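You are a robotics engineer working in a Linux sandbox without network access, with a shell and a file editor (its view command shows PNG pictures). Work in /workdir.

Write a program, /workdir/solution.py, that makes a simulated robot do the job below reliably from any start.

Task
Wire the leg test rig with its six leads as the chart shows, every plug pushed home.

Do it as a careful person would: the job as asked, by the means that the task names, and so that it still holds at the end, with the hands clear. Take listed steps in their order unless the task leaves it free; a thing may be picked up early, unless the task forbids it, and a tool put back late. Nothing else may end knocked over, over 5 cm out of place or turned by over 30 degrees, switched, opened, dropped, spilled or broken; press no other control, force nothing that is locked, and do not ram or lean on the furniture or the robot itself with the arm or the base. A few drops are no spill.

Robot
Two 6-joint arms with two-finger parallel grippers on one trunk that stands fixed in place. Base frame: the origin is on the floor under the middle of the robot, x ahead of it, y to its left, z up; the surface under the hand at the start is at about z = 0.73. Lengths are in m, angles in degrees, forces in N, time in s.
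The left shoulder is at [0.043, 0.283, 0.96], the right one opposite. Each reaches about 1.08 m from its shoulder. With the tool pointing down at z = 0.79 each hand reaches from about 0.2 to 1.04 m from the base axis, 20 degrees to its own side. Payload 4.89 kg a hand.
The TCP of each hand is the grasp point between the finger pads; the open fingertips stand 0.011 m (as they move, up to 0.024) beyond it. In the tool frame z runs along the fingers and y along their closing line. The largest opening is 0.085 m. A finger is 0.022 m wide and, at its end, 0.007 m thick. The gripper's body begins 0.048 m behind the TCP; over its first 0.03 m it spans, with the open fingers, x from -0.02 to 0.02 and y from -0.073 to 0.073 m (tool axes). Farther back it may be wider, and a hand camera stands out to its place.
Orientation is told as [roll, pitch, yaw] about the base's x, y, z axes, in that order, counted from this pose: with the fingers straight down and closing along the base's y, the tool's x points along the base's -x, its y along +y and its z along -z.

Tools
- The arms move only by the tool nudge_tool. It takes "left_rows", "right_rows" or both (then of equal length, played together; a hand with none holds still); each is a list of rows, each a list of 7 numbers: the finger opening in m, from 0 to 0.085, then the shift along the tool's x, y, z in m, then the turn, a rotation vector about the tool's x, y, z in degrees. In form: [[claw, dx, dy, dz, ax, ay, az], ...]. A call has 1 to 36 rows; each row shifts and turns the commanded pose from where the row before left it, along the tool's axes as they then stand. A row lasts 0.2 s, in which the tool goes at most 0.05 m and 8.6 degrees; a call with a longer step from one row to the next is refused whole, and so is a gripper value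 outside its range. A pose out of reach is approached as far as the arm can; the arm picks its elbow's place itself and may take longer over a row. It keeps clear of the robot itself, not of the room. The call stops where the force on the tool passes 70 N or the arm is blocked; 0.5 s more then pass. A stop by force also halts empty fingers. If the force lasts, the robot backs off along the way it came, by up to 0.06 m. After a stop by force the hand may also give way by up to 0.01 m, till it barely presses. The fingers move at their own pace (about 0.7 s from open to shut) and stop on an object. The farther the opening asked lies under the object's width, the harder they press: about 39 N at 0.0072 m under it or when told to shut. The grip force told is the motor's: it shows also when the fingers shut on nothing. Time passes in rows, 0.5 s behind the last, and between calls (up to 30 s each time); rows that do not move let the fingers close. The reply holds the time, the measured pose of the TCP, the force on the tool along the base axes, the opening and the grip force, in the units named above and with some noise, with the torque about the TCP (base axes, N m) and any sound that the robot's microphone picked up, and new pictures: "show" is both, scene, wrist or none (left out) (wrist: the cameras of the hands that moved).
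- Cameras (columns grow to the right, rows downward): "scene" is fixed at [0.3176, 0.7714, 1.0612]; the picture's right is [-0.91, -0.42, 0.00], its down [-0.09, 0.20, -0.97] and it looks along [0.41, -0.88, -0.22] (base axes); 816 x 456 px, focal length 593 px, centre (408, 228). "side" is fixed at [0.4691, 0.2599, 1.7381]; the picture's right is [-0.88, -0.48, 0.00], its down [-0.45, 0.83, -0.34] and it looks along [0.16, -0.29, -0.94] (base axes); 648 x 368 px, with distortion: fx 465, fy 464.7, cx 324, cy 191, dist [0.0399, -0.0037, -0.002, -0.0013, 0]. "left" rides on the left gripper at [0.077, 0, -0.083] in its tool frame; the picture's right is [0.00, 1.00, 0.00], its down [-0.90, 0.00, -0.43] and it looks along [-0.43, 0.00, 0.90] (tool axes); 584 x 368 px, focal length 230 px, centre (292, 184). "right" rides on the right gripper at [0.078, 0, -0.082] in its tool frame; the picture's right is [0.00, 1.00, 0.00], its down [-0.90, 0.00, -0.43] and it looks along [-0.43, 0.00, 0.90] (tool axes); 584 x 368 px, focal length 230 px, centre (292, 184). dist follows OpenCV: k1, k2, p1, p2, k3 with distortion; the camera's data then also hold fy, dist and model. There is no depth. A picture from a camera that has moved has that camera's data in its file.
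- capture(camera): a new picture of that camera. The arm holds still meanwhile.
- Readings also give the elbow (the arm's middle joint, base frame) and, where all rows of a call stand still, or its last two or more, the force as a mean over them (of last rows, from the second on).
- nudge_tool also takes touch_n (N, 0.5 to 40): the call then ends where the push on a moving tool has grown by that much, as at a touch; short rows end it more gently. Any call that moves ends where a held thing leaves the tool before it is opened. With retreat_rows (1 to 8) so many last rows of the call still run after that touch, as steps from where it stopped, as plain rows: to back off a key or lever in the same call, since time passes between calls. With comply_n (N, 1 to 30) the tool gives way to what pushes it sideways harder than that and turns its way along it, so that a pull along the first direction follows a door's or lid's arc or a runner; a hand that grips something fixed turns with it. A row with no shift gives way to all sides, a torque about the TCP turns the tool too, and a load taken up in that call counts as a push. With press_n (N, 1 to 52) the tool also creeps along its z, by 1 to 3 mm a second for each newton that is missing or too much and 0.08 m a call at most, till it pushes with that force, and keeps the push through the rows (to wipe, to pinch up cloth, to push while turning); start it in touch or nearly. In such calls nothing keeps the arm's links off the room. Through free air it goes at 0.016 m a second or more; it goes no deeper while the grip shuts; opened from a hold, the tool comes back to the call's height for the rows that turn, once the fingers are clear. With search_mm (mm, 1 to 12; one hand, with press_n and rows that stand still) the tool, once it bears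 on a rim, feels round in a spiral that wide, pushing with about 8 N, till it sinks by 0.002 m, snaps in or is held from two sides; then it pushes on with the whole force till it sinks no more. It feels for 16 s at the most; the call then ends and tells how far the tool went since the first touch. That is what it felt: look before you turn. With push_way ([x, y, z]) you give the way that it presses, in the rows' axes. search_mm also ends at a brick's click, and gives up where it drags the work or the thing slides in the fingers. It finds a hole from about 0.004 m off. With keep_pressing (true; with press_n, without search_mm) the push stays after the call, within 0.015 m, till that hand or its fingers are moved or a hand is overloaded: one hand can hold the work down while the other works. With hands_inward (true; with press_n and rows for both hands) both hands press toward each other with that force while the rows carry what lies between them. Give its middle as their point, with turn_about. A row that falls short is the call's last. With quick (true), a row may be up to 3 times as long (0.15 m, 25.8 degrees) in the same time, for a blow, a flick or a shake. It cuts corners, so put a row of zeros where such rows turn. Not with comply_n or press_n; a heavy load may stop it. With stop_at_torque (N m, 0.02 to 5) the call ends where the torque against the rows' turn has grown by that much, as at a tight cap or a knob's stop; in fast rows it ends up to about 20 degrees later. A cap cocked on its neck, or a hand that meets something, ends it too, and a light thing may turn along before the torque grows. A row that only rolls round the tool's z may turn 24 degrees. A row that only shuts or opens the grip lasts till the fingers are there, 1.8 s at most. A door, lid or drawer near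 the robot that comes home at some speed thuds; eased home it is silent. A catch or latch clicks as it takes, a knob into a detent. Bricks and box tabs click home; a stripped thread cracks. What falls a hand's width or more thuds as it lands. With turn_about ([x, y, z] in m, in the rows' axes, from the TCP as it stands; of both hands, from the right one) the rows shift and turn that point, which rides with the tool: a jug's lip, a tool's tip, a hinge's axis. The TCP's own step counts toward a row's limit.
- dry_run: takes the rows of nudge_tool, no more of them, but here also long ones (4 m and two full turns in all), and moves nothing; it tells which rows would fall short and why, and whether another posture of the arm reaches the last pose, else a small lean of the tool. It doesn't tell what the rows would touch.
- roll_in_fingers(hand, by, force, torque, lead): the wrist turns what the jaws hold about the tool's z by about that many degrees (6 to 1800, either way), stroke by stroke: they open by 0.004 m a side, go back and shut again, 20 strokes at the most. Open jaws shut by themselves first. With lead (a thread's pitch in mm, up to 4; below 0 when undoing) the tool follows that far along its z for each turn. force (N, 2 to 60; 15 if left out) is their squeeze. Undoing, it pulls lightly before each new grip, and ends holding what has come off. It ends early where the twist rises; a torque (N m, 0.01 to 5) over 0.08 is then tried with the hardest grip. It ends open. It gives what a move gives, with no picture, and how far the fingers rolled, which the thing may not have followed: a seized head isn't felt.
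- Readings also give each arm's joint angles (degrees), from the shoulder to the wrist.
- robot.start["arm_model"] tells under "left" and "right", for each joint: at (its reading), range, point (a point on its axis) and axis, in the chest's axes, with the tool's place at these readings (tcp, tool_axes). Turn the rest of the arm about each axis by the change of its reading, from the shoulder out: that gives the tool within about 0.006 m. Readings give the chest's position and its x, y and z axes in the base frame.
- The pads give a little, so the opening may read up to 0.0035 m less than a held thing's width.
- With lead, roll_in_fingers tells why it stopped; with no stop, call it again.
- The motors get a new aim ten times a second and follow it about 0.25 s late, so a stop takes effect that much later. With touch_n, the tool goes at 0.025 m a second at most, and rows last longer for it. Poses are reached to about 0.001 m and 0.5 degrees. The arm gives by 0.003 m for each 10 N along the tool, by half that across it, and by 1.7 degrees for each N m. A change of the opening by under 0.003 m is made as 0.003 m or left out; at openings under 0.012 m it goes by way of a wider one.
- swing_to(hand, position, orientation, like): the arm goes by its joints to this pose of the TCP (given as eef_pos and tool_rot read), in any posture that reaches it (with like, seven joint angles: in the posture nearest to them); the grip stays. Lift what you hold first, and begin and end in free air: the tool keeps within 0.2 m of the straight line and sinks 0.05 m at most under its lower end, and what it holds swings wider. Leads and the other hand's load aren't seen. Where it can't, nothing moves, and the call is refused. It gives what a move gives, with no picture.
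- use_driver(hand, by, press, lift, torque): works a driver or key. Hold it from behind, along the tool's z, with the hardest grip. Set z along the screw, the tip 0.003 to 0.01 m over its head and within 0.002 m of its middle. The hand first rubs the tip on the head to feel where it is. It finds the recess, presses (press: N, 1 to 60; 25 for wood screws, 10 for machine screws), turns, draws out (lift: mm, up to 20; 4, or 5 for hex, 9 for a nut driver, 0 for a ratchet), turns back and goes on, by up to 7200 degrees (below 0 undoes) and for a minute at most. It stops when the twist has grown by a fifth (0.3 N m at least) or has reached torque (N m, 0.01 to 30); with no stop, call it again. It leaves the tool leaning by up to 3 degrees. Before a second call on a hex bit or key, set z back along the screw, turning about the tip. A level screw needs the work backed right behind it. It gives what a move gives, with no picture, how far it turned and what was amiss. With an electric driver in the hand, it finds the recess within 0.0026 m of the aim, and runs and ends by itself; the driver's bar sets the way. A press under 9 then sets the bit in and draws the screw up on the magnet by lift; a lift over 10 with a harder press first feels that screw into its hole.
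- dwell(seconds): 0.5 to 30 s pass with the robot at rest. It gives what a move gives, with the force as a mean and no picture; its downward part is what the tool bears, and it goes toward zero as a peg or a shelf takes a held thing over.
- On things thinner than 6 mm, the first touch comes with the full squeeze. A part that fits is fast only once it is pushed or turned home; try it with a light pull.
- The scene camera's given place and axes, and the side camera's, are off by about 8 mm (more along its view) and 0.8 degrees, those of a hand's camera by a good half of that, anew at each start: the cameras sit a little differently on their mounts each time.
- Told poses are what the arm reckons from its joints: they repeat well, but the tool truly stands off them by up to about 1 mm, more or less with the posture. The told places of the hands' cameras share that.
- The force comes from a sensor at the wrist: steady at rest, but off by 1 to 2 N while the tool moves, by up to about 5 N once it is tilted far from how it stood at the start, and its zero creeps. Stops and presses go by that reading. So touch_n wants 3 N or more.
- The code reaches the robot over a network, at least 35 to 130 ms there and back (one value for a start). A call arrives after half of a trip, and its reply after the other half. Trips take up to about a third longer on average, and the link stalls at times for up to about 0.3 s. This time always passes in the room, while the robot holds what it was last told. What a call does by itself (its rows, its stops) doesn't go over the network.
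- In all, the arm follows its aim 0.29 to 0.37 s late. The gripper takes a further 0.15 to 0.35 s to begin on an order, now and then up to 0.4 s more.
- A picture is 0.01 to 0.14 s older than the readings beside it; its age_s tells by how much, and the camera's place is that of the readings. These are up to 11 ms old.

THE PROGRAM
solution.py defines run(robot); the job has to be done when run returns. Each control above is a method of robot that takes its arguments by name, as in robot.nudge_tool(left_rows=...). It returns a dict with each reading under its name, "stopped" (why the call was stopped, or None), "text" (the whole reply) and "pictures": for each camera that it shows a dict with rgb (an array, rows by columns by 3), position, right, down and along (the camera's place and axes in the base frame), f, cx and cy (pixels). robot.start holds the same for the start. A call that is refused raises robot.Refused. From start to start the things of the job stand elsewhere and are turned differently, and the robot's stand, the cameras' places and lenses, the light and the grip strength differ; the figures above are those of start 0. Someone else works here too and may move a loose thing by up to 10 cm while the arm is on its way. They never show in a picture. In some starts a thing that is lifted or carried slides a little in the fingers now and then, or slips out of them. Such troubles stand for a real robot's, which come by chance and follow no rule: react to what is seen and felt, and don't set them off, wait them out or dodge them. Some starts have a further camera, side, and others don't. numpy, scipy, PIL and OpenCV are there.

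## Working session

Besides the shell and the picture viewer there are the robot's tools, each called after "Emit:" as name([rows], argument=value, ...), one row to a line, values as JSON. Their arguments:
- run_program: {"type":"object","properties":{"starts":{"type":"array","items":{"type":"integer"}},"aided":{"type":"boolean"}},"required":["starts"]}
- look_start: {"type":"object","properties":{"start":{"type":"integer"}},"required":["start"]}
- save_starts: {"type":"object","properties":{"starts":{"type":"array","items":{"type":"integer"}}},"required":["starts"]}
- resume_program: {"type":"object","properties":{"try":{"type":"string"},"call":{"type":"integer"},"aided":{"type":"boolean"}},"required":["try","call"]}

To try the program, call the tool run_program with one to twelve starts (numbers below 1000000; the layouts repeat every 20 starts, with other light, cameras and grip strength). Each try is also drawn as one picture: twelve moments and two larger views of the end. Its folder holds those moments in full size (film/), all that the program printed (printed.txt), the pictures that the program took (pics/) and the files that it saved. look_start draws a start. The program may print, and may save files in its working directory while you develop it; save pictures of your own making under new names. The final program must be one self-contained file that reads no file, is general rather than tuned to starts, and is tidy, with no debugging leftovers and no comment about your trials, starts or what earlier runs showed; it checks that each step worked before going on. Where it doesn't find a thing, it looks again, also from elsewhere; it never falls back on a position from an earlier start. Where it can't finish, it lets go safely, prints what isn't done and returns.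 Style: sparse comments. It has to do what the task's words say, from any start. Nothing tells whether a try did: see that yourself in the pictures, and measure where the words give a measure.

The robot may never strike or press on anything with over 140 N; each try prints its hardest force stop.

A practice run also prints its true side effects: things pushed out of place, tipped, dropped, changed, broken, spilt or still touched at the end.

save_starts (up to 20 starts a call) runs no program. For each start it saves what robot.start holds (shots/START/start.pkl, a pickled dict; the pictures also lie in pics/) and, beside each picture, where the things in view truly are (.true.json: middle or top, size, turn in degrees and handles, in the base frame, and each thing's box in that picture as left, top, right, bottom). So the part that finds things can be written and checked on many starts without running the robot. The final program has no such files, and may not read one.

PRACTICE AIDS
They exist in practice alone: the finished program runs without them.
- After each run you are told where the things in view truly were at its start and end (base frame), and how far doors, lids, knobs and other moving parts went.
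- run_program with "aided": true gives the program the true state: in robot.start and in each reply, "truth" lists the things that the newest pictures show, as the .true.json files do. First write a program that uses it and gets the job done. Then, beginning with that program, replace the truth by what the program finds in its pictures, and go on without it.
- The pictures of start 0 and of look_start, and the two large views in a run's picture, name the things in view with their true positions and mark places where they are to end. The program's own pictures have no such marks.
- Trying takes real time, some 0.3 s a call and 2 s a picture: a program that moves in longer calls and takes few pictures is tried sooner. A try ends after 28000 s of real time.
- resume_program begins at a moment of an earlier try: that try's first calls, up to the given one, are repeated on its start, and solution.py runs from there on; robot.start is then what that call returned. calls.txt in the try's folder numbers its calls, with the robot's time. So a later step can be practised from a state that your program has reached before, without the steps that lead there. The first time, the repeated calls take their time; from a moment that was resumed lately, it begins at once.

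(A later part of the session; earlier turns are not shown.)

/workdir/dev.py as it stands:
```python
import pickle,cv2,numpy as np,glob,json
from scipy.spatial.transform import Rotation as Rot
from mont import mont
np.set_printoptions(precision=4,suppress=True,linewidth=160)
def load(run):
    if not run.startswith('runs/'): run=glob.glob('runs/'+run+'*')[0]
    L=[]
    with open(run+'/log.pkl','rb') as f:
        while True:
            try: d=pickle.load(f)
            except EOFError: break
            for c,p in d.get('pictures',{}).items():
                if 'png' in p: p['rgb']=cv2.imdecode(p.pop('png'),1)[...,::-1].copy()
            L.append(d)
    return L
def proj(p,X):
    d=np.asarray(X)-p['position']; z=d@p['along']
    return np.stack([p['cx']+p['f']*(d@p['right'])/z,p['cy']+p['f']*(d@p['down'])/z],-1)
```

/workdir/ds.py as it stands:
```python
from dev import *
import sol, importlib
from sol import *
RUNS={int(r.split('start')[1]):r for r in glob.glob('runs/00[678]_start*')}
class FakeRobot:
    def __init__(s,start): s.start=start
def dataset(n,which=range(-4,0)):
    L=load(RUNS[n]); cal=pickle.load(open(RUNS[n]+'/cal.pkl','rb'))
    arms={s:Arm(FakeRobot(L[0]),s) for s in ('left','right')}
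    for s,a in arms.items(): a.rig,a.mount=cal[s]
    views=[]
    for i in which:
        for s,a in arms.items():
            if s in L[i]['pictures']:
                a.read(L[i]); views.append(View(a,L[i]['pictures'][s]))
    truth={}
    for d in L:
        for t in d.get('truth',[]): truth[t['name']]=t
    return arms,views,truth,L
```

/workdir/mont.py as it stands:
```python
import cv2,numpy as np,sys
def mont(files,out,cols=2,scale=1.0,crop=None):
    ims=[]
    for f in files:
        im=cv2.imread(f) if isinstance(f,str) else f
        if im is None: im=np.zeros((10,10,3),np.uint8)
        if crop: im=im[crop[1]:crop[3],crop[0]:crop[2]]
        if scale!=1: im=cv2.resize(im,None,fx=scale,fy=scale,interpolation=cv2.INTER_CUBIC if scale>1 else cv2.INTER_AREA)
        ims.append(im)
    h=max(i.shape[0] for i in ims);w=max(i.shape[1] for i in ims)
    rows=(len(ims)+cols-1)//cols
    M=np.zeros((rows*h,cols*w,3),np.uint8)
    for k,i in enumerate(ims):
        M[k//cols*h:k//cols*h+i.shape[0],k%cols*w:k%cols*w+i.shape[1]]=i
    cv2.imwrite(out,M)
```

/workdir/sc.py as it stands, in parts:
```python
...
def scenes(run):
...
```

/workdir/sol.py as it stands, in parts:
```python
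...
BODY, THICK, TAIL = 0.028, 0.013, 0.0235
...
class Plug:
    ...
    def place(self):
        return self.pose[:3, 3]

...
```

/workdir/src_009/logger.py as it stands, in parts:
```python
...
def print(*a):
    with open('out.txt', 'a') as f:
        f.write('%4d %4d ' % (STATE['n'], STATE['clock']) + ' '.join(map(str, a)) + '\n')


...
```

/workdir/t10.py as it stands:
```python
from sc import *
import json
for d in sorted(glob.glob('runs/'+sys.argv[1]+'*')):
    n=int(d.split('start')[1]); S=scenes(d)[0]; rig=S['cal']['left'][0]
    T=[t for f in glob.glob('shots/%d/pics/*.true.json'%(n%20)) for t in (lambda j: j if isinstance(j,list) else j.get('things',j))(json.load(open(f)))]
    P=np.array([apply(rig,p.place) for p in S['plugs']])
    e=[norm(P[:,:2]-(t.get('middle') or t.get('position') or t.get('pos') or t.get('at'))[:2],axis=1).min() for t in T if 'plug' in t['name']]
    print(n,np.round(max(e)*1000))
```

Emit:
run_program(starts=[30,31,32,33,34,35,36,37,38,39])

```text
start 30: the program ran to its end; ended at 647 s after 255 calls; force stops 0; side effects: none; picture: runs/011_start30/film.png
truly, at the start (base frame, m): power lead middle [0.663, 0.359, 0.733]; power plug middle [0.771, 0.352, 0.736], turned -122.0 degrees; power plug middle [0.717, 0.264, 0.736], turned -122.0 degrees; sensor lead middle [0.573, 0.153, 0.734]; sensor plug middle [0.676, 0.182, 0.736], turned -99.0 degrees; sensor plug middle [0.662, 0.093, 0.737], turned -99.0 degrees; sensor lead middle [0.65, 0.097, 0.733]; sensor plug middle [0.755, 0.117, 0.736], turned -105.0 degrees; sensor plug middle [0.732, 0.03, 0.736], turned -105.0 degrees; bus lead middle [0.69, -0.083, 0.733]; bus plug middle [0.775, -0.08, 0.736], turned -107.0 degrees; bus plug middle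 [0.759, -0.134, 0.736], turned -107.0 degrees; bus lead middle [0.57, -0.226, 0.733]; bus plug middle [0.637, -0.173, 0.736], turned -71.0 degrees; bus plug middle [0.655, -0.226, 0.736], turned -71.0 degrees; bus lead middle [0.621, -0.319, 0.733]
truly, at the end (base frame, m): power lead middle [0.713, 0.197, 0.759]; power plug middle [0.796, 0.3, 0.772], turned -90.0 degrees; power plug middle [0.795, 0.095, 0.772], turned -90.0 degrees; sensor lead middle [0.712, 0.138, 0.756]; sensor plug middle [0.798, 0.23, 0.772], turned -90.0 degrees; sensor plug middle [0.798, 0.045, 0.772], turned -90.0 degrees; sensor lead middle [0.71, 0.08, 0.753]; sensor plug middle [0.798, 0.165, 0.772], turned -90.0 degrees; sensor plug middle [0.798, -0.005, 0.772], turned -90.0 degrees; bus lead middle [0.718, -0.089, 0.764]; bus plug middle [0.798, -0.055, 0.772], turned -90.0 degrees; bus plug middle [0.798, -0.125, 0.772], turned -90.0 degrees; bus lead middle [0.718, -0.207, 0.764]; bus plug middle [0.798, -0.175, 0.772], turned -90.0 degrees; bus plug middle [0.798, -0.24, 0.772], turned -90.0 degrees; bus lead middle [0.719, -0.327, 0.764]

start 31: the program ran to its end; ended at 607 s after 246 calls; force stops 0; side effects: none; picture: runs/011_start31/film.png
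truly, at the start (base frame, m): power lead middle [0.515, 0.329, 0.733]; power plug middle [0.615, 0.373, 0.736], turned -95.0 degrees; power plug middle [0.607, 0.269, 0.736], turned -95.0 degrees; sensor lead middle [0.507, 0.131, 0.734]; sensor plug middle [0.6, 0.185, 0.736], turned -85.0 degrees; sensor plug middle [0.608, 0.095, 0.737], turned -85.0 degrees; sensor lead middle [0.58, 0.098, 0.733]; sensor plug middle [0.678, 0.139, 0.736], turned -92.0 degrees; sensor plug middle [0.675, 0.049, 0.736], turned -92.0 degrees; bus lead middle [0.493, -0.102, 0.733]; bus plug middle [0.573, -0.073, 0.736], turned -89.0 degrees; bus plug middle [0.574, -0.129, 0.736], turned -89.0 degrees; bus lead middle [0.6, -0.189, 0.733]; bus plug middle [0.677, -0.151, 0.736], turned -83.0 degrees; bus plug middle [0.684, -0.207, 0.736], turned -83.0 degrees; bus lead middle [0.508, -0.292, 0.733]
truly, at the end (base frame, m): power lead middle [0.613, 0.197, 0.759]; power plug middle [0.696, 0.3, 0.772], turned -90.0 degrees; power plug middle [0.696, 0.095, 0.772], turned -90.0 degrees; sensor lead middle [0.611, 0.138, 0.756]; sensor plug middle [0.698, 0.23, 0.772], turned -90.0 degrees; sensor plug middle [0.698, 0.045, 0.772], turned -90.0 degrees; sensor lead middle [0.611, 0.081, 0.751]; sensor plug middle [0.698, 0.165, 0.772], turned -90.0 degrees; sensor plug middle [0.698, -0.005, 0.772], turned -90.0 degrees; bus lead middle [0.618, -0.09, 0.764]; bus plug middle [0.698, -0.055, 0.772], turned -90.0 degrees; bus plug middle [0.698, -0.125, 0.772], turned -90.0 degrees; bus lead middle [0.618, -0.207, 0.762]; bus plug middle [0.698, -0.175, 0.772], turned -90.0 degrees; bus plug middle [0.698, -0.24, 0.771], turned -90.0 degrees; bus lead middle [0.618, -0.327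, 0.765]

start 32: the program ran to its end; ended at 645 s after 257 calls; force stops 0; side effects: none; picture: runs/011_start32/film.png
truly, at the start (base frame, m): power lead middle [0.467, 0.315, 0.733]; power plug middle [0.567, 0.357, 0.736], turned -95.0 degrees; power plug middle [0.557, 0.254, 0.736], turned -95.0 degrees; sensor lead middle [0.577, 0.178, 0.733]; sensor plug middle [0.68, 0.208, 0.736], turned -99.0 degrees; sensor plug middle [0.666, 0.119, 0.736], turned -99.0 degrees; sensor lead middle [0.495, -0.019, 0.733]; sensor plug middle [0.572, 0.055, 0.736], turned -71.0 degrees; sensor plug middle [0.601, -0.03, 0.737], turned -71.0 degrees; bus lead middle [0.598, -0.046, 0.733]; bus plug middle [0.673, -0.005, 0.736], turned -80.0 degrees; bus plug middle [0.682, -0.06, 0.736], turned -80.0 degrees; bus lead middle [0.559, -0.229, 0.733]; bus plug middle [0.628, -0.179, 0.736], turned -72.0 degrees; bus plug middle [0.645, -0.232, 0.736], turned -72.0 degrees; bus lead middle [0.53, -0.4, 0.733]
truly, at the end (base frame, m): power lead middle [0.614, 0.197, 0.757]; power plug middle [0.696, 0.3, 0.772], turned -90.0 degrees; power plug middle [0.696, 0.095, 0.772], turned -90.0 degrees; sensor lead middle [0.612, 0.138, 0.755]; sensor plug middle [0.699, 0.23, 0.772], turned -90.0 degrees; sensor plug middle [0.698, 0.045, 0.772], turned -90.0 degrees; sensor lead middle [0.609, 0.081, 0.758]; sensor plug middle [0.698, 0.165, 0.772], turned -90.0 degrees; sensor plug middle [0.698, -0.005, 0.772], turned -90.0 degrees; bus lead middle [0.618, -0.09, 0.764]; bus plug middle [0.698, -0.055, 0.772], turned -90.0 degrees; bus plug middle [0.698, -0.125, 0.772], turned -90.0 degrees; bus lead middle [0.618, -0.207, 0.764]; bus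 plug middle [0.698, -0.175, 0.772], turned -90.0 degrees; bus plug middle [0.698, -0.24, 0.772], turned -90.0 degrees; bus lead middle [0.618, -0.327, 0.765]

start 33: the program ran to its end; ended at 612 s after 242 calls; force stops 0; side effects: none; picture: runs/011_start33/film.png
truly, at the start (base frame, m): power lead middle [0.547, 0.356, 0.733]; power plug middle [0.655, 0.361, 0.736], turned -116.0 degrees; power plug middle [0.61, 0.268, 0.736], turned -116.0 degrees; sensor lead middle [0.561, 0.02, 0.733]; sensor plug middle [0.638, 0.094, 0.736], turned -71.0 degrees; sensor plug middle [0.667, 0.009, 0.736], turned -71.0 degrees; sensor lead middle [0.506, -0.016, 0.734]; sensor plug middle [0.595, 0.044, 0.737], turned -80.0 degrees; sensor plug middle [0.609, -0.045, 0.736], turned -81.0 degrees; bus lead middle [0.491, -0.151, 0.733]; bus plug middle [0.554, -0.094, 0.736], turned -67.0 degrees; bus plug middle [0.576, -0.146, 0.736], turned -67.0 degrees; bus lead middle [0.574, -0.181, 0.733]; bus plug middle [0.659, -0.153, 0.736], turned -104.0 degrees; bus plug middle [0.646, -0.207, 0.736], turned -104.0 degrees; bus lead middle [0.567, -0.358, 0.733]
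truly, at the end (base frame, m): power lead middle [0.613, 0.197, 0.76]; power plug middle [0.696, 0.3, 0.772], turned -90.0 degrees; power plug middle [0.696, 0.095, 0.772], turned -90.0 degrees; sensor lead middle [0.612, 0.138, 0.756]; sensor plug middle [0.698, 0.23, 0.772], turned -90.0 degrees; sensor plug middle [0.698, 0.045, 0.772], turned -90.0 degrees; sensor lead middle [0.609, 0.08, 0.756]; sensor plug middle [0.698, 0.165, 0.772], turned -90.0 degrees; sensor plug middle [0.698, -0.005, 0.772], turned -90.0 degrees; bus lead middle [0.618, -0.09, 0.765]; bus plug middle [0.698, -0.055, 0.772], turned -90.0 degrees; bus plug middle [0.698, -0.125, 0.772], turned -90.0 degrees; bus lead middle [0.622, -0.225, 0.765]; bus plug middle [0.698, -0.175, 0.772], turned -90.0 degrees; bus plug middle [0.698, -0.24, 0.772], turned -90.0 degrees; bus lead middle [0.618, -0.327, 0.765]

start 34: the program ran to its end; ended at 766 s after 300 calls; force stops 0; side effects: none; picture: runs/011_start34/film.png
truly, at the start (base frame, m): power lead middle [0.548, 0.247, 0.733]; power plug middle [0.645, 0.296, 0.736], turned -91.0 degrees; power plug middle [0.643, 0.192, 0.736], turned -91.0 degrees; sensor lead middle [0.465, 0.058, 0.733]; sensor plug middle [0.571, 0.072, 0.736], turned -107.0 degrees; sensor plug middle [0.544, -0.014, 0.736], turned -107.0 degrees; sensor lead middle [0.553, 0.001, 0.735]; sensor plug middle [0.651, 0.038, 0.736], turned -92.0 degrees; sensor plug middle [0.648, -0.052, 0.736], turned -92.0 degrees; bus lead middle [0.464, -0.083, 0.733]; bus plug middle [0.547, -0.059, 0.736], turned -93.0 degrees; bus plug middle [0.543, -0.114, 0.737], turned -91.0 degrees; bus lead middle [0.602, -0.121, 0.733]; bus plug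 middle [0.687, -0.123, 0.736], turned -110.0 degrees; bus plug middle [0.668, -0.176, 0.736], turned -110.0 degrees; bus lead middle [0.529, -0.377, 0.733]
truly, at the end (base frame, m): power lead middle [0.614, 0.153, 0.768]; power plug middle [0.695, 0.25, 0.772], turned -89.0 degrees; power plug middle [0.696, 0.045, 0.772], turned -90.0 degrees; sensor lead middle [0.61, 0.09, 0.767]; sensor plug middle [0.698, 0.18, 0.772], turned -90.0 degrees; sensor plug middle [0.698, -0.005, 0.772], turned -90.0 degrees; sensor lead middle [0.628, 0.031, 0.8]; sensor plug middle [0.698, 0.115, 0.772], turned -90.0 degrees; sensor plug middle [0.698, -0.055, 0.772], turned -89.0 degrees; bus lead middle [0.618, -0.258, 0.763]; bus plug middle [0.698, -0.225, 0.772], turned -90.0 degrees; bus plug middle [0.698, -0.29, 0.772], turned -90.0 degrees; bus lead middle [0.618, -0.139, 0.764]; bus plug middle [0.698, -0.105, 0.772], turned -90.0 degrees; bus plug middle [0.698, -0.175, 0.772], turned -90.0 degrees; bus lead middle [0.618, -0.377, 0.764]

start 35: the program ran to its end; ended at 705 s after 271 calls; force stops 0; side effects: none; picture: runs/011_start35/film.png
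truly, at the start (base frame, m): power lead middle [0.574, 0.29, 0.733]; power plug middle [0.63, 0.384, 0.736], turned -59.0 degrees; power plug middle [0.683, 0.294, 0.736], turned -59.0 degrees; sensor lead middle [0.473, 0.142, 0.733]; sensor plug middle [0.565, 0.198, 0.736], turned -84.0 degrees; sensor plug middle [0.574, 0.108, 0.736], turned -84.0 degrees; sensor lead middle [0.56, 0.038, 0.733]; sensor plug middle [0.667, 0.039, 0.736], turned -115.0 degrees; sensor plug middle [0.63, -0.043, 0.736], turned -115.0 degrees; bus lead middle [0.482, -0.103, 0.733]; bus plug middle [0.563, -0.078, 0.736], turned -92.0 degrees; bus plug middle [0.562, -0.134, 0.736], turned -92.0 degrees; bus lead middle [0.57, -0.174, 0.733]; bus plug middle [0.653, -0.154, 0.736], turned -96.0 degrees; bus plug middle [0.647, -0.209, 0.736], turned -96.0 degrees; bus lead middle [0.604, -0.373, 0.733]
truly, at the end (base frame, m): power lead middle [0.665, 0.216, 0.787]; power plug middle [0.696, 0.3, 0.772], turned -90.0 degrees; power plug middle [0.694, 0.095, 0.772], turned -90.0 degrees; sensor lead middle [0.612, 0.138, 0.756]; sensor plug middle [0.698, 0.23, 0.772], turned -90.0 degrees; sensor plug middle [0.698, 0.045, 0.772], turned -90.0 degrees; sensor lead middle [0.609, 0.08, 0.756]; sensor plug middle [0.698, 0.165, 0.772], turned -90.0 degrees; sensor plug middle [0.698, -0.005, 0.771], turned -90.0 degrees; bus lead middle [0.618, -0.089, 0.765]; bus plug middle [0.698, -0.055, 0.772], turned -90.0 degrees; bus plug middle [0.697, -0.124, 0.772], turned -90.0 degrees; bus lead middle [0.618, -0.208, 0.764]; bus plug middle [0.698, -0.175, 0.772], turned -90.0 degrees; bus plug middle [0.698, -0.24, 0.772], turned -90.0 degrees; bus lead middle [0.618, -0.327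, 0.765]

start 36: the program ran to its end; ended at 624 s after 242 calls; force stops 0; side effects: none; picture: runs/011_start36/film.png
truly, at the start (base frame, m): power lead middle [0.44, 0.163, 0.733]; power plug middle [0.509, 0.247, 0.736], turned -68.0 degrees; power plug middle [0.548, 0.151, 0.736], turned -68.0 degrees; sensor lead middle [0.443, 0.022, 0.733]; sensor plug middle [0.52, 0.097, 0.736], turned -71.0 degrees; sensor plug middle [0.549, 0.012, 0.737], turned -71.0 degrees; sensor lead middle [0.555, 0.006, 0.733]; sensor plug middle [0.656, 0.044, 0.736], turned -94.0 degrees; sensor plug middle [0.649, -0.045, 0.736], turned -94.0 degrees; bus lead middle [0.56, -0.164, 0.733]; bus plug middle [0.616, -0.1, 0.736], turned -60.0 degrees; bus plug middle [0.644, -0.149, 0.736], turned -60.0 degrees; bus lead middle [0.54, -0.244, 0.733]; bus plug middle [0.62, -0.215, 0.736], turned -89.0 degrees; bus plug middle [0.621, -0.271, 0.736], turned -89.0 degrees; bus lead middle [0.512, -0.346, 0.733]
truly, at the end (base frame, m): power lead middle [0.614, 0.197, 0.756]; power plug middle [0.696, 0.3, 0.772], turned -89.0 degrees; power plug middle [0.696, 0.095, 0.772], turned -90.0 degrees; sensor lead middle [0.611, 0.138, 0.76]; sensor plug middle [0.698, 0.23, 0.772], turned -90.0 degrees; sensor plug middle [0.698, 0.045, 0.772], turned -90.0 degrees; sensor lead middle [0.609, 0.08, 0.757]; sensor plug middle [0.698, 0.165, 0.772], turned -89.0 degrees; sensor plug middle [0.698, -0.005, 0.772], turned -90.0 degrees; bus lead middle [0.618, -0.089, 0.764]; bus plug middle [0.698, -0.055, 0.772], turned -90.0 degrees; bus plug middle [0.698, -0.124, 0.772], turned -90.0 degrees; bus lead middle [0.618, -0.207, 0.764]; bus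 plug middle [0.698, -0.175, 0.772], turned -90.0 degrees; bus plug middle [0.698, -0.24, 0.772], turned -90.0 degrees; bus lead middle [0.619, -0.327, 0.764]

start 37: the program ran to its end; ended at 621 s after 242 calls; force stops 0; side effects: none; picture: runs/011_start37/film.png
truly, at the start (base frame, m): power lead middle [0.565, 0.345, 0.733]; power plug middle [0.659, 0.399, 0.736], turned -89.0 degrees; power plug middle [0.662, 0.295, 0.736], turned -89.0 degrees; sensor lead middle [0.455, 0.008, 0.733]; sensor plug middle [0.512, 0.099, 0.736], turned -57.0 degrees; sensor plug middle [0.561, 0.023, 0.736], turned -57.0 degrees; sensor lead middle [0.579, 0.09, 0.733]; sensor plug middle [0.682, 0.105, 0.736], turned -106.0 degrees; sensor plug middle [0.658, 0.018, 0.736], turned -106.0 degrees; bus lead middle [0.537, -0.102, 0.733]; bus plug middle [0.613, -0.063, 0.736], turned -81.0 degrees; bus plug middle [0.621, -0.118, 0.736], turned -81.0 degrees; bus lead middle [0.565, -0.213, 0.733]; bus plug middle [0.65, -0.21, 0.736], turned -106.0 degrees; bus plug middle [0.635, -0.263, 0.736], turned -106.0 degrees; bus lead middle [0.586, -0.39, 0.733]
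truly, at the end (base frame, m): power lead middle [0.613, 0.197, 0.758]; power plug middle [0.696, 0.3, 0.772], turned -90.0 degrees; power plug middle [0.696, 0.095, 0.772], turned -90.0 degrees; sensor lead middle [0.611, 0.138, 0.759]; sensor plug middle [0.698, 0.23, 0.772], turned -90.0 degrees; sensor plug middle [0.698, 0.045, 0.772], turned -90.0 degrees; sensor lead middle [0.61, 0.082, 0.755]; sensor plug middle [0.698, 0.165, 0.772], turned -90.0 degrees; sensor plug middle [0.698, -0.005, 0.772], turned -90.0 degrees; bus lead middle [0.618, -0.089, 0.764]; bus plug middle [0.698, -0.055, 0.772], turned -90.0 degrees; bus plug middle [0.698, -0.125, 0.772], turned -90.0 degrees; bus lead middle [0.618, -0.207, 0.764]; bus plug middle [0.698, -0.175, 0.772], turned -90.0 degrees; bus plug middle [0.698, -0.24, 0.772], turned -90.0 degrees; bus lead middle [0.618, -0.327, 0.765]

start 38: the program ran to its end; ended at 654 s after 260 calls; force stops 0; side effects: none; picture: runs/011_start38/film.png
truly, at the start (base frame, m): power lead middle [0.579, 0.256, 0.733]; power plug middle [0.682, 0.289, 0.736], turned -101.0 degrees; power plug middle [0.663, 0.187, 0.736], turned -101.0 degrees; sensor lead middle [0.581, 0.049, 0.733]; sensor plug middle [0.66, 0.127, 0.736], turned -66.0 degrees; sensor plug middle [0.682, 0.045, 0.736], turned -66.0 degrees; sensor lead middle [0.594, -0.057, 0.733]; sensor plug middle [0.675, -0.009, 0.736], turned -90.0 degrees; sensor plug middle [0.707, -0.091, 0.736], turned -87.0 degrees; bus lead middle [0.546, -0.125, 0.733]; bus plug middle [0.631, -0.121, 0.736], turned -105.0 degrees; bus plug middle [0.615, -0.174, 0.736], turned -106.0 degrees; bus lead middle [0.608, -0.233, 0.733]; bus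 plug middle [0.693, -0.228, 0.736], turned -106.0 degrees; bus plug middle [0.678, -0.282, 0.736], turned -106.0 degrees; bus lead middle [0.597, -0.402, 0.733]
truly, at the end (base frame, m): power lead middle [0.663, 0.147, 0.758]; power plug middle [0.746, 0.25, 0.772], turned -90.0 degrees; power plug middle [0.746, 0.045, 0.772], turned -90.0 degrees; sensor lead middle [0.662, 0.087, 0.755]; sensor plug middle [0.748, 0.18, 0.772], turned -90.0 degrees; sensor plug middle [0.748, -0.005, 0.772], turned -90.0 degrees; sensor lead middle [0.659, 0.03, 0.759]; sensor plug middle [0.748, 0.115, 0.772], turned -90.0 degrees; sensor plug middle [0.748, -0.055, 0.772], turned -90.0 degrees; bus lead middle [0.668, -0.14, 0.764]; bus plug middle [0.748, -0.105, 0.772], turned -90.0 degrees; bus plug middle [0.748, -0.175, 0.772], turned -90.0 degrees; bus lead middle [0.668, -0.257, 0.765]; bus plug middle [0.748, -0.225, 0.772], turned -90.0 degrees; bus plug middle [0.748, -0.29, 0.772], turned -90.0 degrees; bus lead middle [0.669, -0.377, 0.764]

start 39: the program ran to its end; ended at 868 s after 330 calls; force stops 0; side effects: none; picture: runs/011_start39/film.png
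truly, at the start (base frame, m): power lead middle [0.726, 0.338, 0.733]; power plug middle [0.824, 0.385, 0.736], turned -92.0 degrees; power plug middle [0.82, 0.282, 0.736], turned -92.0 degrees; sensor lead middle [0.637, 0.102, 0.733]; sensor plug middle [0.739, 0.137, 0.736], turned -96.0 degrees; sensor plug middle [0.729, 0.047, 0.736], turned -96.0 degrees; sensor lead middle [0.737, 0.083, 0.735]; sensor plug middle [0.834, 0.138, 0.736], turned -92.0 degrees; sensor plug middle [0.831, 0.048, 0.736], turned -92.0 degrees; bus lead middle [0.651, -0.039, 0.733]; bus plug middle [0.736, -0.049, 0.736], turned -116.0 degrees; bus plug middle [0.711, -0.1, 0.737], turned -116.0 degrees; bus lead middle [0.707, -0.112, 0.733]; bus plug middle [0.79, -0.131, 0.736], turned -122.0 degrees; bus plug middle [0.76, -0.179, 0.736], turned -122.0 degrees; bus lead middle [0.648, -0.282, 0.733]
truly, at the end (base frame, m): power lead middle [0.763, 0.247, 0.758]; power plug middle [0.846, 0.35, 0.772], turned -90.0 degrees; power plug middle [0.846, 0.145, 0.772], turned -90.0 degrees; sensor lead middle [0.761, 0.188, 0.759]; sensor plug middle [0.848, 0.28, 0.772], turned -90.0 degrees; sensor plug middle [0.848, 0.095, 0.772], turned -90.0 degrees; sensor lead middle [0.76, 0.123, 0.756]; sensor plug middle [0.848, 0.215, 0.772], turned -90.0 degrees; sensor plug middle [0.848, 0.045, 0.772], turned -90.0 degrees; bus lead middle [0.773, -0.033, 0.754]; bus plug middle [0.848, -0.005, 0.772], turned -90.0 degrees; bus plug middle [0.848, -0.075, 0.773], turned -90.0 degrees; bus lead middle [0.768, -0.157, 0.765]; bus plug middle [0.848, -0.125, 0.772], turned -90.0 degrees; bus plug middle [0.847, -0.19, 0.772], turned -90.0 degrees; bus lead middle [0.77, -0.271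, 0.758]
```

```bash
cd /workdir; sed -i "s/(t.get('middle') or t.get('position') or t.get('pos') or t.get('at'))/t['centre']/" t10.py; python3 t10.py 01 | tr '\n' ';'; echo; python3 summ.py 011 | grep -v "push1 True \[ *[56]"; cat runs/011*/printed.txt | sort | uniq -c | head
```

```text
20 5.0;21 3.0;22 2.0;23 5.0;24 4.0;25 4.0;26 2.0;27 4.0;28 4.0;29 4.0;30 3.0;31 2.0;32 3.0;33 3.0;34 2.0;35 3.0;36 4.0;37 3.0;38 4.0;39 3.0;
== runs/011_start30 moves 13 seated 12 depth -0.8 1.8 clicked 12 stage2+ 0
    114 286 gap 0.0 [-1.5 -0.9 4.5]
    122 310 MOVE blue [-0.114 -0.246 0.007] -55 -> 4 [-20. -0.002 0.016 0.005 0.55 ] 2.3 ['B4:3.4', 'R3:1.1', 'Y6:0.4', 'Y11:0.7']
== runs/011_start31 moves 12 seated 12 depth -0.7 2.1 clicked 12 stage2+ 1
== runs/011_start32 moves 13 seated 12 depth -0.4 2.1 clicked 12 stage2+ 0
    71 178 MOVE green [-0.104 -0.359 0.007] 8 -> None [-10. -0.002 0.016 0.005 0.4 ] 0.4 ['Y6:1.8', 'Y8:0.6', 'G2:6.0', 'R0:1.2', 'Y1
    152 385 push1 True [ 4.9 -0. 0.3] [-2. -0.3 -0.2]
== runs/011_start33 moves 12 seated 12 depth -0.4 1.5 clicked 12 stage2+ 0
== runs/011_start34 moves 15 seated 12 depth -0.8 1.0 clicked 12 stage2+ 2
    178 453 HEARD pop
    249 635 MOVE yellow [-0.133 -0.4 0.007] 83 -> 8 [-10. -0.002 0.016 0.0015 0. ] 7.1 ['Y8:9.6']
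    249 635 TOW? 7.1 1.3 (array([-0.154, -0.525, 0.026]), array([-0.144, -0.553, 0.032]))
    253 645 towed False 0.0032 [ 0. -0.1 0.6]
    253 645 tow gap 0.0032
    280 719 MOVE blue [-0.014 -0.255 0.042] 1 -> 4 [ 0. -0.002 0.016 0.0015 0.4 ] 2.3 ['B4:4.6']
    286 729 HEARD pop
== runs/011_start35 moves 14 seated 12 depth -1.9 1.5 clicked 12 stage2+ 2
    53 142 MOVE green [-0.045 -0.26 0.007] -24 -> None [-10. -0.002 0.016 0.0015 0. ] 0.1 ['B1:1.3', 'G5:5.8', 'Y9:0.5', 'Y6:0.9', 'Y
    87 232 MOVE blue [-0.125 -0.195 0.006] -47 -> 4 [-10. -0.002 0.016 0.0015 0. ] 6.5 ['B4:8.5', 'G2:0.9', 'Y10:1.5', 'Y9:0.5', 'Y6:
    87 232 TOW? 6.5 1.3 (array([-0.2 , -0.081, 0.026]), array([-0.197, -0.051, 0.032]))
    91 242 towed False 0.0032 [-0. 0.7 0.2]
    91 242 tow gap 0.0032
== runs/011_start36 moves 12 seated 12 depth -0.7 1.7 clicked 12 stage2+ 0
    211 542 slid 0.39 0.8 [ 0.2 -0.2 0.2] y 0.58 0.78
== runs/011_start37 moves 12 seated 12 depth -0.4 1.2 clicked 12 stage2+ 0
== runs/011_start38 moves 13 seated 12 depth -0.2 1.7 clicked 12 stage2+ 0
    14 41 MOVE green [-0.087 -0.259 0.006] 0 -> None [-10. -0.002 0.016 0.0015 0. ] 0.0 ['B1:0.8', 'R0:2.0', 'G5:7.2', 'Y8:0.6', 'Y6:
== runs/011_start39 moves 17 seated 12 depth -1.4 0.8 clicked 12 stage2+ 5
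    14 43 MOVE blue [-0.124 -0.213 0.006] -6 -> None [-10. -0.002 0.016 0.005 0.4 ] 0.4 ['G2:0.4', 'R0:0.6', 'B1:7.0', 'Y6:1.4', 'Y10
    124 325 MOVE blue [-0.122 -0.256 0.006] -60 -> 4 [ 0. -0.002 0.009 0.0015 0.6 ] 5.9 ['B4:8.5', 'Y10:1.1', 'Y6:1.4', 'Y8:1.0']
    124 325 TOW? 5.9 1.4 (array([-0.162, -0.185, 0.026]), array([-0.214, -0.1 , 0.032]))
    128 336 towed False 0.0028 [ 0.7 -0.4 -0.4]
    128 336 tow gap 0.0028
    175 467 hover 0.51 [-0.8 -0. -0.1]
    179 473 held 0.24 [ 0.4 -0.7 0. ]
    183 485 push1 True [14.5 0.7 -0.7] [-1.1 0.1 -0.9]
    186 488 push1 True [16.1 -1. 0.5] [-1.4 0.1 -0.9]
    189 492 push1 True [14.1 0. -0.3] [-1.3 0.9 -0.9]
    192 496 push1 True [13.9 0.5 0.9] [-1.7 0.7 -1.8]
    195 499 push1 True [15.4 -0.1 -1. ] [-0.3 -0.2 -1.2]
    207 540 hover 0.38 [ 1.6 -1.1 -1.8]
    214 566 hover 0.51 [ 1.2 -2. -2.1]
    222 587 push1 True [7.6 0.4 0.2] [-0.9 0.4 -0.7]
    260 686 slid 0.53 3.7 [-1.3 0.8 -1.2] y -0.53 -0.76
    275 729 held 0.32 [0.8 0.2 0. ]
    279 742 push1 True [8.9 0.6 1.2] [-2.3 1.1 -2.4]
```

```bash
cd /workdir && python3 sc.py 011_start35 L && cp v/a.png v/b.png; ls runs/011_start35/film; grep -E "scene|MOVE" runs/011_start35/out.txt | sed -E 's/ +/ /g' | cut -c1-220 | tail -12
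```

```text
00_0s.png
01_23s.png
02_62s.png
03_95s.png
04_125s.png
05_160s.png
06_224s.png
07_286s.png
08_367s.png
09_464s.png
10_572s.png
11_705s.png
 156 411 MOVE green [-0.1 -0.289 0.006] -2 -> 2 [-10. -0.002 0.016 0.0015 0. ] 0.0 ['G2:0.9', 'Y6:0.9', 'Y10:1.5']
 174 453 scene 12 [(0, 0.5), (3, -1.7), (1, 0.4), (4, -0.2), (2, 1.0), (8, 1.9), (9, 0.9)] clicked [0, 1, 2, 3, 4, 8, 9]
 175 463 MOVE green [-0.08 -0.336 0.006] -53 -> 5 [-10. -0.002 0.016 0.0015 0. ] 0.3 ['G5:0.6', 'Y6:0.9', 'Y10:1.5']
 194 504 scene 12 [(0, 0.8), (3, -1.7), (1, 0.4), (4, -0.4), (2, 1.1), (5, -0.5), (8, 0.9), (9, 1.0)] clicked [0, 1, 2, 3, 4, 5, 8, 9]
 195 515 MOVE yellow [-0.148 -0.378 0.007] -1 -> 6 [-10. -0.002 0.016 0.0015 0. ] 0.0 ['Y6:0.9', 'Y10:1.5']
 213 553 scene 12 [(0, 0.5), (3, -1.7), (1, 0.6), (4, -0.4), (2, 0.9), (5, -0.5), (6, -0.3), (8, 0.2), (9, 0.6)] clicked [0, 1, 2, 3, 4, 5, 6, 8, 9]
 214 564 MOVE yellow [-0.106 -0.455 0.006] -63 -> 7 [-10. -0.002 0.016 0.0015 0. ] 0.5 ['Y7:0.8', 'Y10:1.4']
 232 601 scene 12 [(0, 0.7), (3, -1.7), (1, 0.4), (4, -0.4), (2, 1.0), (5, -0.5), (6, -0.2), (7, -1.3), (8, 1.5), (9, 1.2)] clicked [0, 1, 2, 3, 4, 5, 6, 7, 8, 9]
 233 612 MOVE yellow [-0.059 -0.605 0.007] 36 -> 10 [-10. -0.002 0.016 0.0015 0. ] 0.2 ['Y10:1.3']
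 251 648 scene 12 [(0, 0.6), (3, -1.7), (1, 0.4), (4, -0.3), (2, 0.9), (5, -0.3), (6, -0.1), (7, -1.4), (8, 0.3), (9, 1.1), (10, 1.7)] clicked [0, 1, 2, 3, 4, 5, 6, 7, 8, 9, 10]
 252 659 MOVE yellow [-0.027 -0.641 0.007] 0 -> 11 [-20. -0.002 0.016 0.005 0.55 ] 0.6 ['Y11:0.7']
 270 694 scene 12 [(0, 0.5), (3, -1.9), (1, 0.5), (4, -0.5), (2, 0.9), (5, -0.5), (6, -0.3), (7, -1.3), (8, 0.3), (9, 1.2), (10, 1.5), (11, 1.5)] clicked [0, 1, 2, 3, 4, 5, 6, 7, 8, 9, 10, 11]
```

View /workdir/v/b.png

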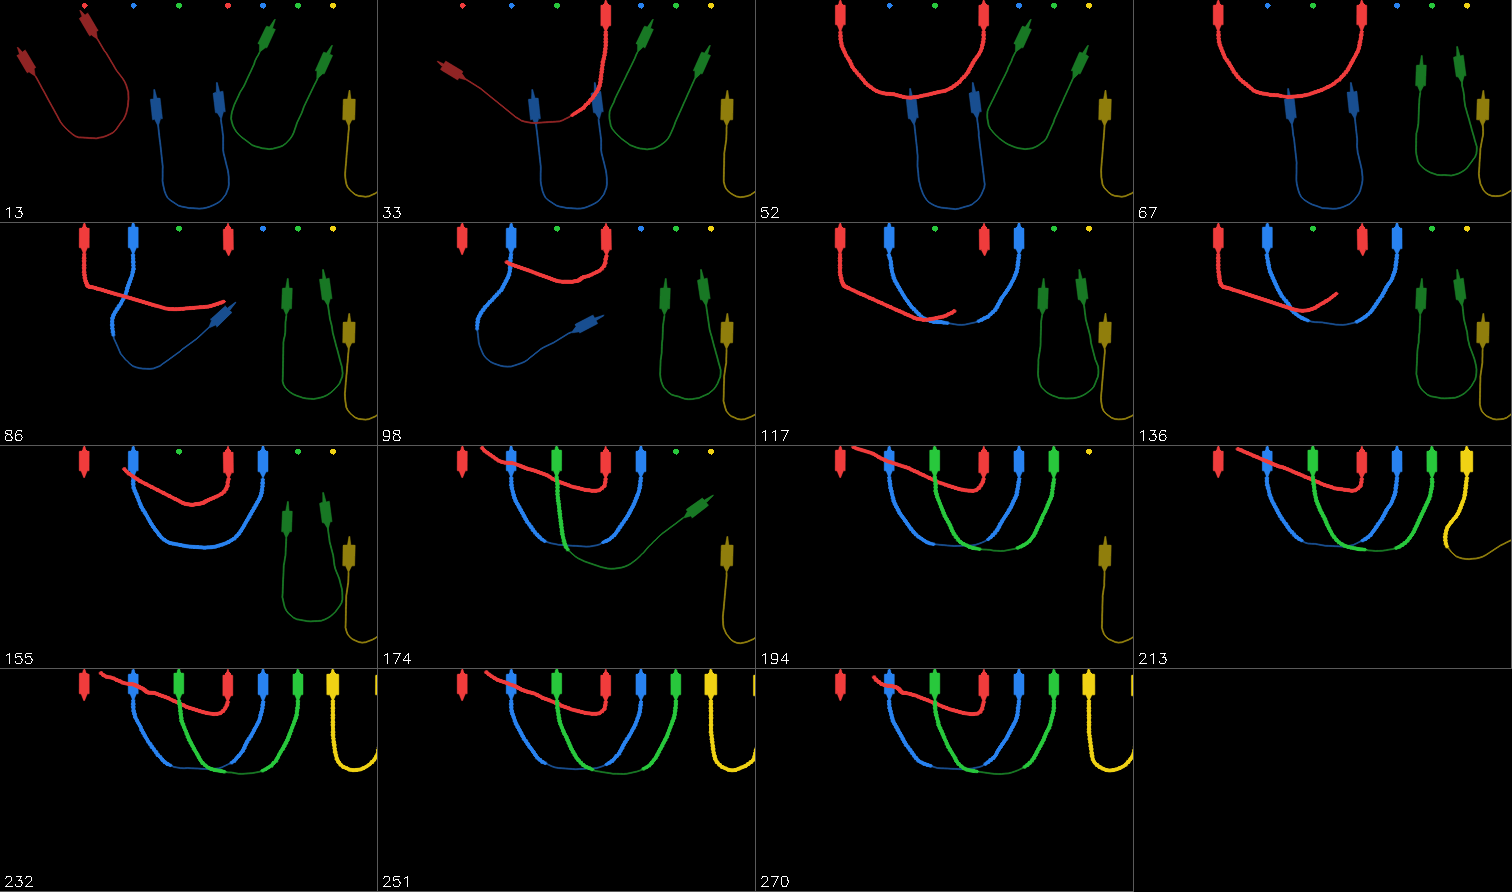

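```bash
cd /workdir && awk '$1>=67 && $1<=86' runs/011_start35/out.txt | sed -E 's/ +/ /g' | cut -c1-150; grep scene runs/011_start35/out.txt | grep -oE "\(3, [-0-9.]+\)" | tr '\n' ' '; cat > pv.py <<'EOF'
from dev import *
import sys
L=load(sys.argv[1]); ims=[]
for a in sys.argv[2:]:
    n=int(a[:-1]); s={'l':'left','r':'right'}[a[-1]]
    while s not in L[n]['pictures']: n+=1
    im=L[n]['pictures'][s]['rgb'][::-1,::-1,::-1].copy(); cv2.putText(im,str(n),(5,20),0,0.6,(255,255,255),2); ims.append(im)
mont(ims,'v/a.png',min(3,len(ims)) if len(ims)!=4 else 2)
EOF
python3 pv.py 011_start35 69l 73l 75l 83l 267l 268l
```

```text
 67 175 scene 12 [(0, 0.6), (3, 0.2)] clicked [0, 3]
 68 183 MOVE blue [-0.147 -0.103 0.006] 6 -> 1 [-10. -0.002 0.016 0.0015 0. ] 0.0 ['B1:0.9', 'G2:0.9', 'Y9:0.5', 'Y6:0.9', 'Y10:1.5']
 69 185 hover 0.8 [-0.6 -0.4 0.3]
 71 188 down False [-0.1 0.6 -0.3] [-0. 0.2 1. ]
 73 191 gap 0.0133 [0. 0. 1.1]
 73 191 held 0.63 [ 0.1 0.2 -0. ]
 74 200 carry None 0.0128 [-0.6 -0.3 0.4]
 75 201 slid 0.78 0.1 [ 0.1 0.3 -0.1] y 0.85 0.53
 75 201 socket 0.92 [ 0. 0.17 -0.03]
 76 202 ready [ 0.29 0.39 -0.4 ] [-0.5 -0.2 0.4]
 77 205 push1 False [ 6.1 0.6 -0.1] [-6.4 -0.4 1.5]
 78 207 push2 False snap [-0.2 0.4 -0.3] [-10.7 -0.6 2. ]
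 86 224 scene 12 [(0, 0.6), (3, -1.7), (1, 0.8)] clicked [0, 1, 3]
(3, 0.1) (3, 0.1) (3, 0.2) (3, -1.7) (3, -1.7) (3, -1.6) (3, -1.7) (3, -1.8) (3, -1.7) (3, -1.7) (3, -1.7) (3, -1.7) (3, -1.7) (3, -1.9) 
```

View /workdir/v/a.png

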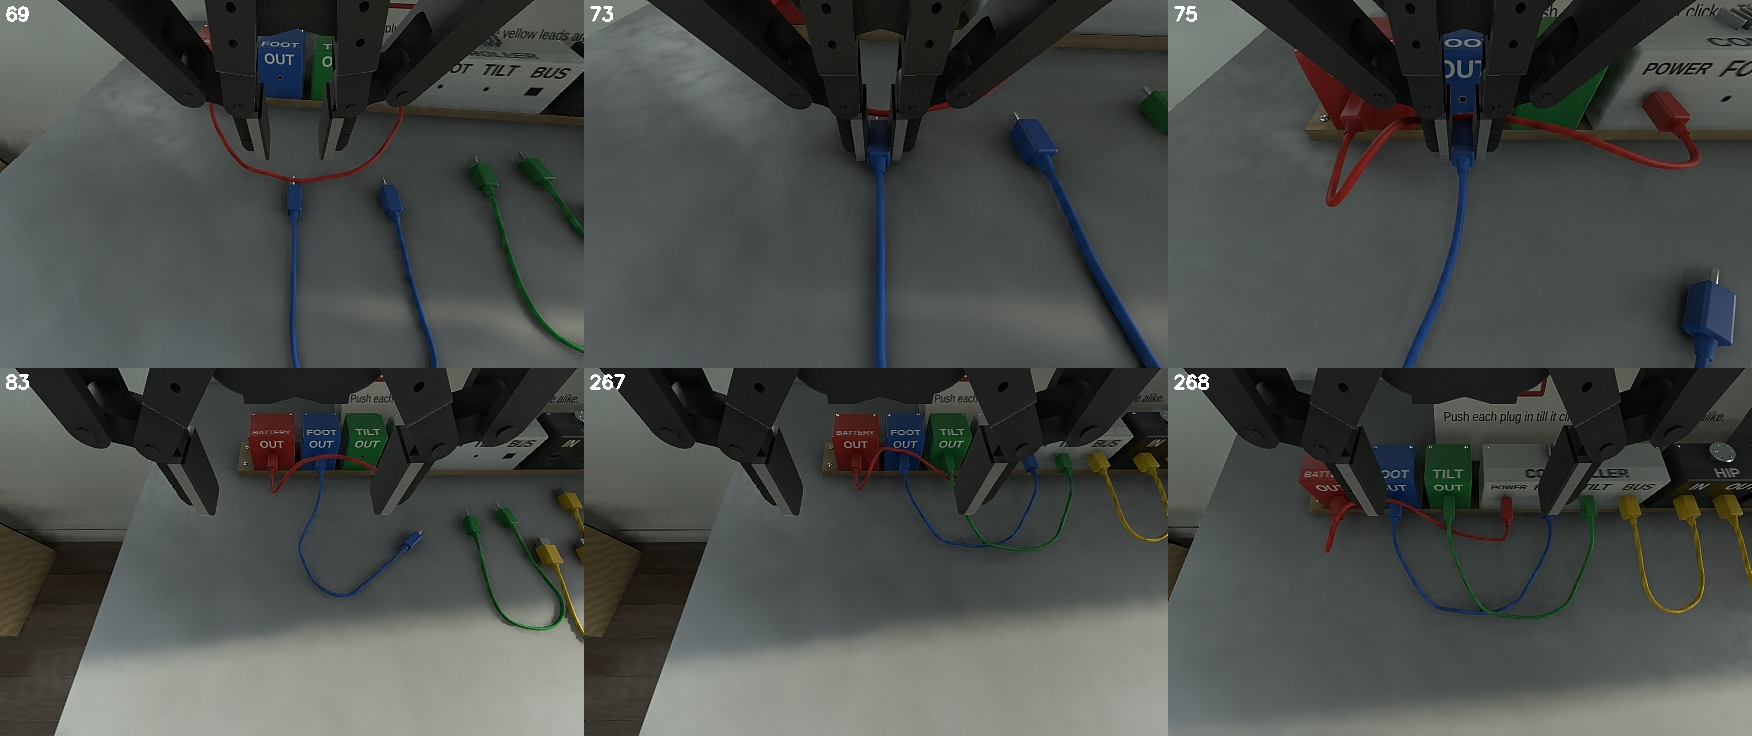

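```bash
cd /workdir && cat > t11.py <<'EOF'
from sc import *
D={}
for d in sorted(glob.glob('runs/'+sys.argv[1]+'*')):
    for S in scenes(d):
        for p in S['plugs']:
            if p.socket is not None: D.setdefault((d[-2:],p.socket),[]).append((p.place[0]+BODY/2)*1000)
for k in range(12):
    v=[np.array(x) for (r,s),x in D.items() if s==k]
    med=np.array([np.median(x) for x in v]); dev=np.concatenate([x-np.median(x) for x in v])
    print(k,'median of runs %.2f sd %.2f min %.1f max %.1f | within sd %.2f  p1 %.1f p99 %.1f'%(np.median(med),med.std(),med.min(),med.max(),dev.std(),*np.percentile(dev,[1,99])))
for (r,s),x in D.items():
    if np.ptp(x)>1.2: print(r,s,np.round(x,1))
EOF
python3 t11.py 01
```

```text
0 median of runs 0.58 sd 0.39 min -0.1 max 1.3 | within sd 0.14  p1 -0.4 p99 0.3
1 median of runs 0.53 sd 0.30 min 0.1 max 1.3 | within sd 0.12  p1 -0.3 p99 0.3
2 median of runs 0.94 sd 0.32 min -0.1 max 1.4 | within sd 0.12  p1 -0.3 p99 0.3
3 median of runs -0.14 sd 0.42 min -1.7 max 0.3 | within sd 0.25  p1 -0.2 p99 1.8
4 median of runs -0.25 sd 0.27 min -1.2 max 0.0 | within sd 0.39  p1 -1.1 p99 0.3
5 median of runs -0.16 sd 0.27 min -0.8 max 0.2 | within sd 0.12  p1 -0.2 p99 0.4
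6 median of runs -0.31 sd 0.28 min -1.1 max -0.0 | within sd 0.09  p1 -0.2 p99 0.2
7 median of runs 1.18 sd 0.67 min -1.3 max 1.7 | within sd 0.26  p1 -1.1 p99 0.5
8 median of runs 1.31 sd 0.46 min 0.4 max 2.2 | within sd 0.28  p1 -0.6 p99 0.9
9 median of runs 0.81 sd 0.67 min -1.4 max 1.7 | within sd 0.22  p1 -0.5 p99 0.5
10 median of runs 1.03 sd 0.56 min 0.2 max 2.4 | within sd 0.34  p1 -0.6 p99 1.1
11 median of runs 0.97 sd 0.63 min -0.3 max 2.1 | within sd 0.28  p1 -0.9 p99 0.7
20 7 [0. 2.]
23 11 [1.  0.6 1.9 0.7]
24 4 [-4.9 -0.3 -0.4 -0.2 -0.6 -0.3 -0.3 -0.2 -0.5 -0.3]
28 10 [1.7 0.4 0.7 0.5 1.6 1.8 1.7 1.5 0.5 0.4 0.5 0.4 0.4 1.7]
28 7 [1.8 1.5 1.9 1.6 1.7 0.4]
29 11 [-0.2  1.3  1.3  1.2  1.   0.9  1.4  1.1  1.1]
34 4 [-1.3 -1.3 -1.2 -0.2 -0.1 -0.2 -0.3 -0.2 -0.1]
35 3 [ 0.1  0.1  0.2 -1.7 -1.7 -1.6 -1.7 -1.8 -1.7 -1.7 -1.7 -1.7 -1.7 -1.9]
35 8 [1.8 1.9 0.9 0.2 1.5 0.3 0.3]
36 10 [-0.   1.3]
37 7 [ 0.6  0.6 -0.  -0.7  0.3]
```

```bash
cd /workdir && python3 sc.py 011_start34 && grep -E "MOVE|MEND|HEARD|carry s" runs/011_start34/out.txt | sed -E 's/ +/ /g' | cut -c1-150
```

```text
 14 41 MOVE green [-0.061 -0.213 0.007] -1 -> 2 [-10. -0.002 0.016 0.0015 0. ] 0.0 ['G2:0.5', 'R0:0.8', 'Y8:1.5', 'B4:2.1', 'Y10:0.7', 'Y6:0.6']
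 33 90 MOVE green [-0.066 -0.299 0.007] -35 -> 5 [-10. -0.002 0.016 0.0015 0. ] 0.1 ['G5:0.4', 'R0:0.8', 'Y10:0.7', 'Y6:0.6', 'B4:3.5', 'Y8:1.4']
 52 137 MOVE red [-0.065 0.045 0.007] -1 -> 0 [-10. -0.002 0.016 0.0015 0. ] 0.0 ['R0:0.8', 'Y10:0.7', 'Y6:0.6', 'B4:2.3', 'Y8:1.5']
 77 193 MOVE red [-0.067 -0.061 0.007] 8 -> 3 [-10. -0.002 0.016 0.0015 0. ] 0.0 ['R3:0.5', 'B4:2.8', 'Y8:1.5', 'Y6:0.6', 'Y10:0.7']
 96 243 MOVE blue [-0.149 -0.217 0.007] 7 -> 4 [-10. -0.007 0.016 0.0015 0.3 ] 0.6 ['B4:2.6', 'Y10:0.7', 'Y6:0.6', 'Y8:1.5']
 115 292 MOVE blue [-0.114 -0.155 0.007] 38 -> 1 [-30. -0.002 0.016 0.0015 0.5 ] 0.7 ['B1:1.8', 'Y10:0.7', 'Y6:0.6', 'Y8:1.5']
 134 346 MOVE yellow [-0.098 -0.62 0.007] -14 -> 10 [-10. -0.002 0.016 0.0015 0. ] 0.0 ['Y10:0.7', 'Y6:0.6', 'Y8:1.5']
 153 393 MOVE yellow [-0.087 -0.686 0.007] -51 -> 11 [-10. -0.002 0.016 0.0015 0. ] 0.3 ['Y11:0.6', 'Y6:0.6', 'Y8:1.5']
 172 442 MOVE blue [-0.016 -0.256 0.043] 1 -> 4 [ 0. -0.002 0.016 0.0015 0.4 ] 0.4 ['B4:2.7', 'Y6:0.6', 'Y8:1.5']
 178 453 HEARD pop
 192 491 MOVE yellow [-0.025 -0.373 0.006] -19 -> 6 [-20. -0.002 0.016 0.0015 0.15 ] 0.2 ['Y6:0.6', 'Y8:1.5']
 211 536 MOVE yellow [-0.043 -0.426 0.006] -16 -> 7 [-10. -0.002 0.016 0.0015 0. ] 0.0 ['Y7:0.2', 'Y9:3.5']
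 230 581 MOVE yellow [-0.182 -0.376 0.006] -8 -> 9 [-10. -0.002 0.016 0.0015 0. ] 0.0 ['Y9:3.5']
 249 635 MOVE yellow [-0.133 -0.4 0.007] 83 -> 8 [-10. -0.002 0.016 0.0015 0. ] 7.1 ['Y8:9.6']
 261 671 MOVE yellow [-0.132 -0.43 0.007] 81 -> 8 [-10. -0.002 0.016 0.0015 0. ] 0.8 ['Y8:1.2']
 280 719 MOVE blue [-0.014 -0.255 0.042] 1 -> 4 [ 0. -0.002 0.016 0.0015 0.4 ] 2.3 ['B4:4.6']
 286 729 HEARD pop
```

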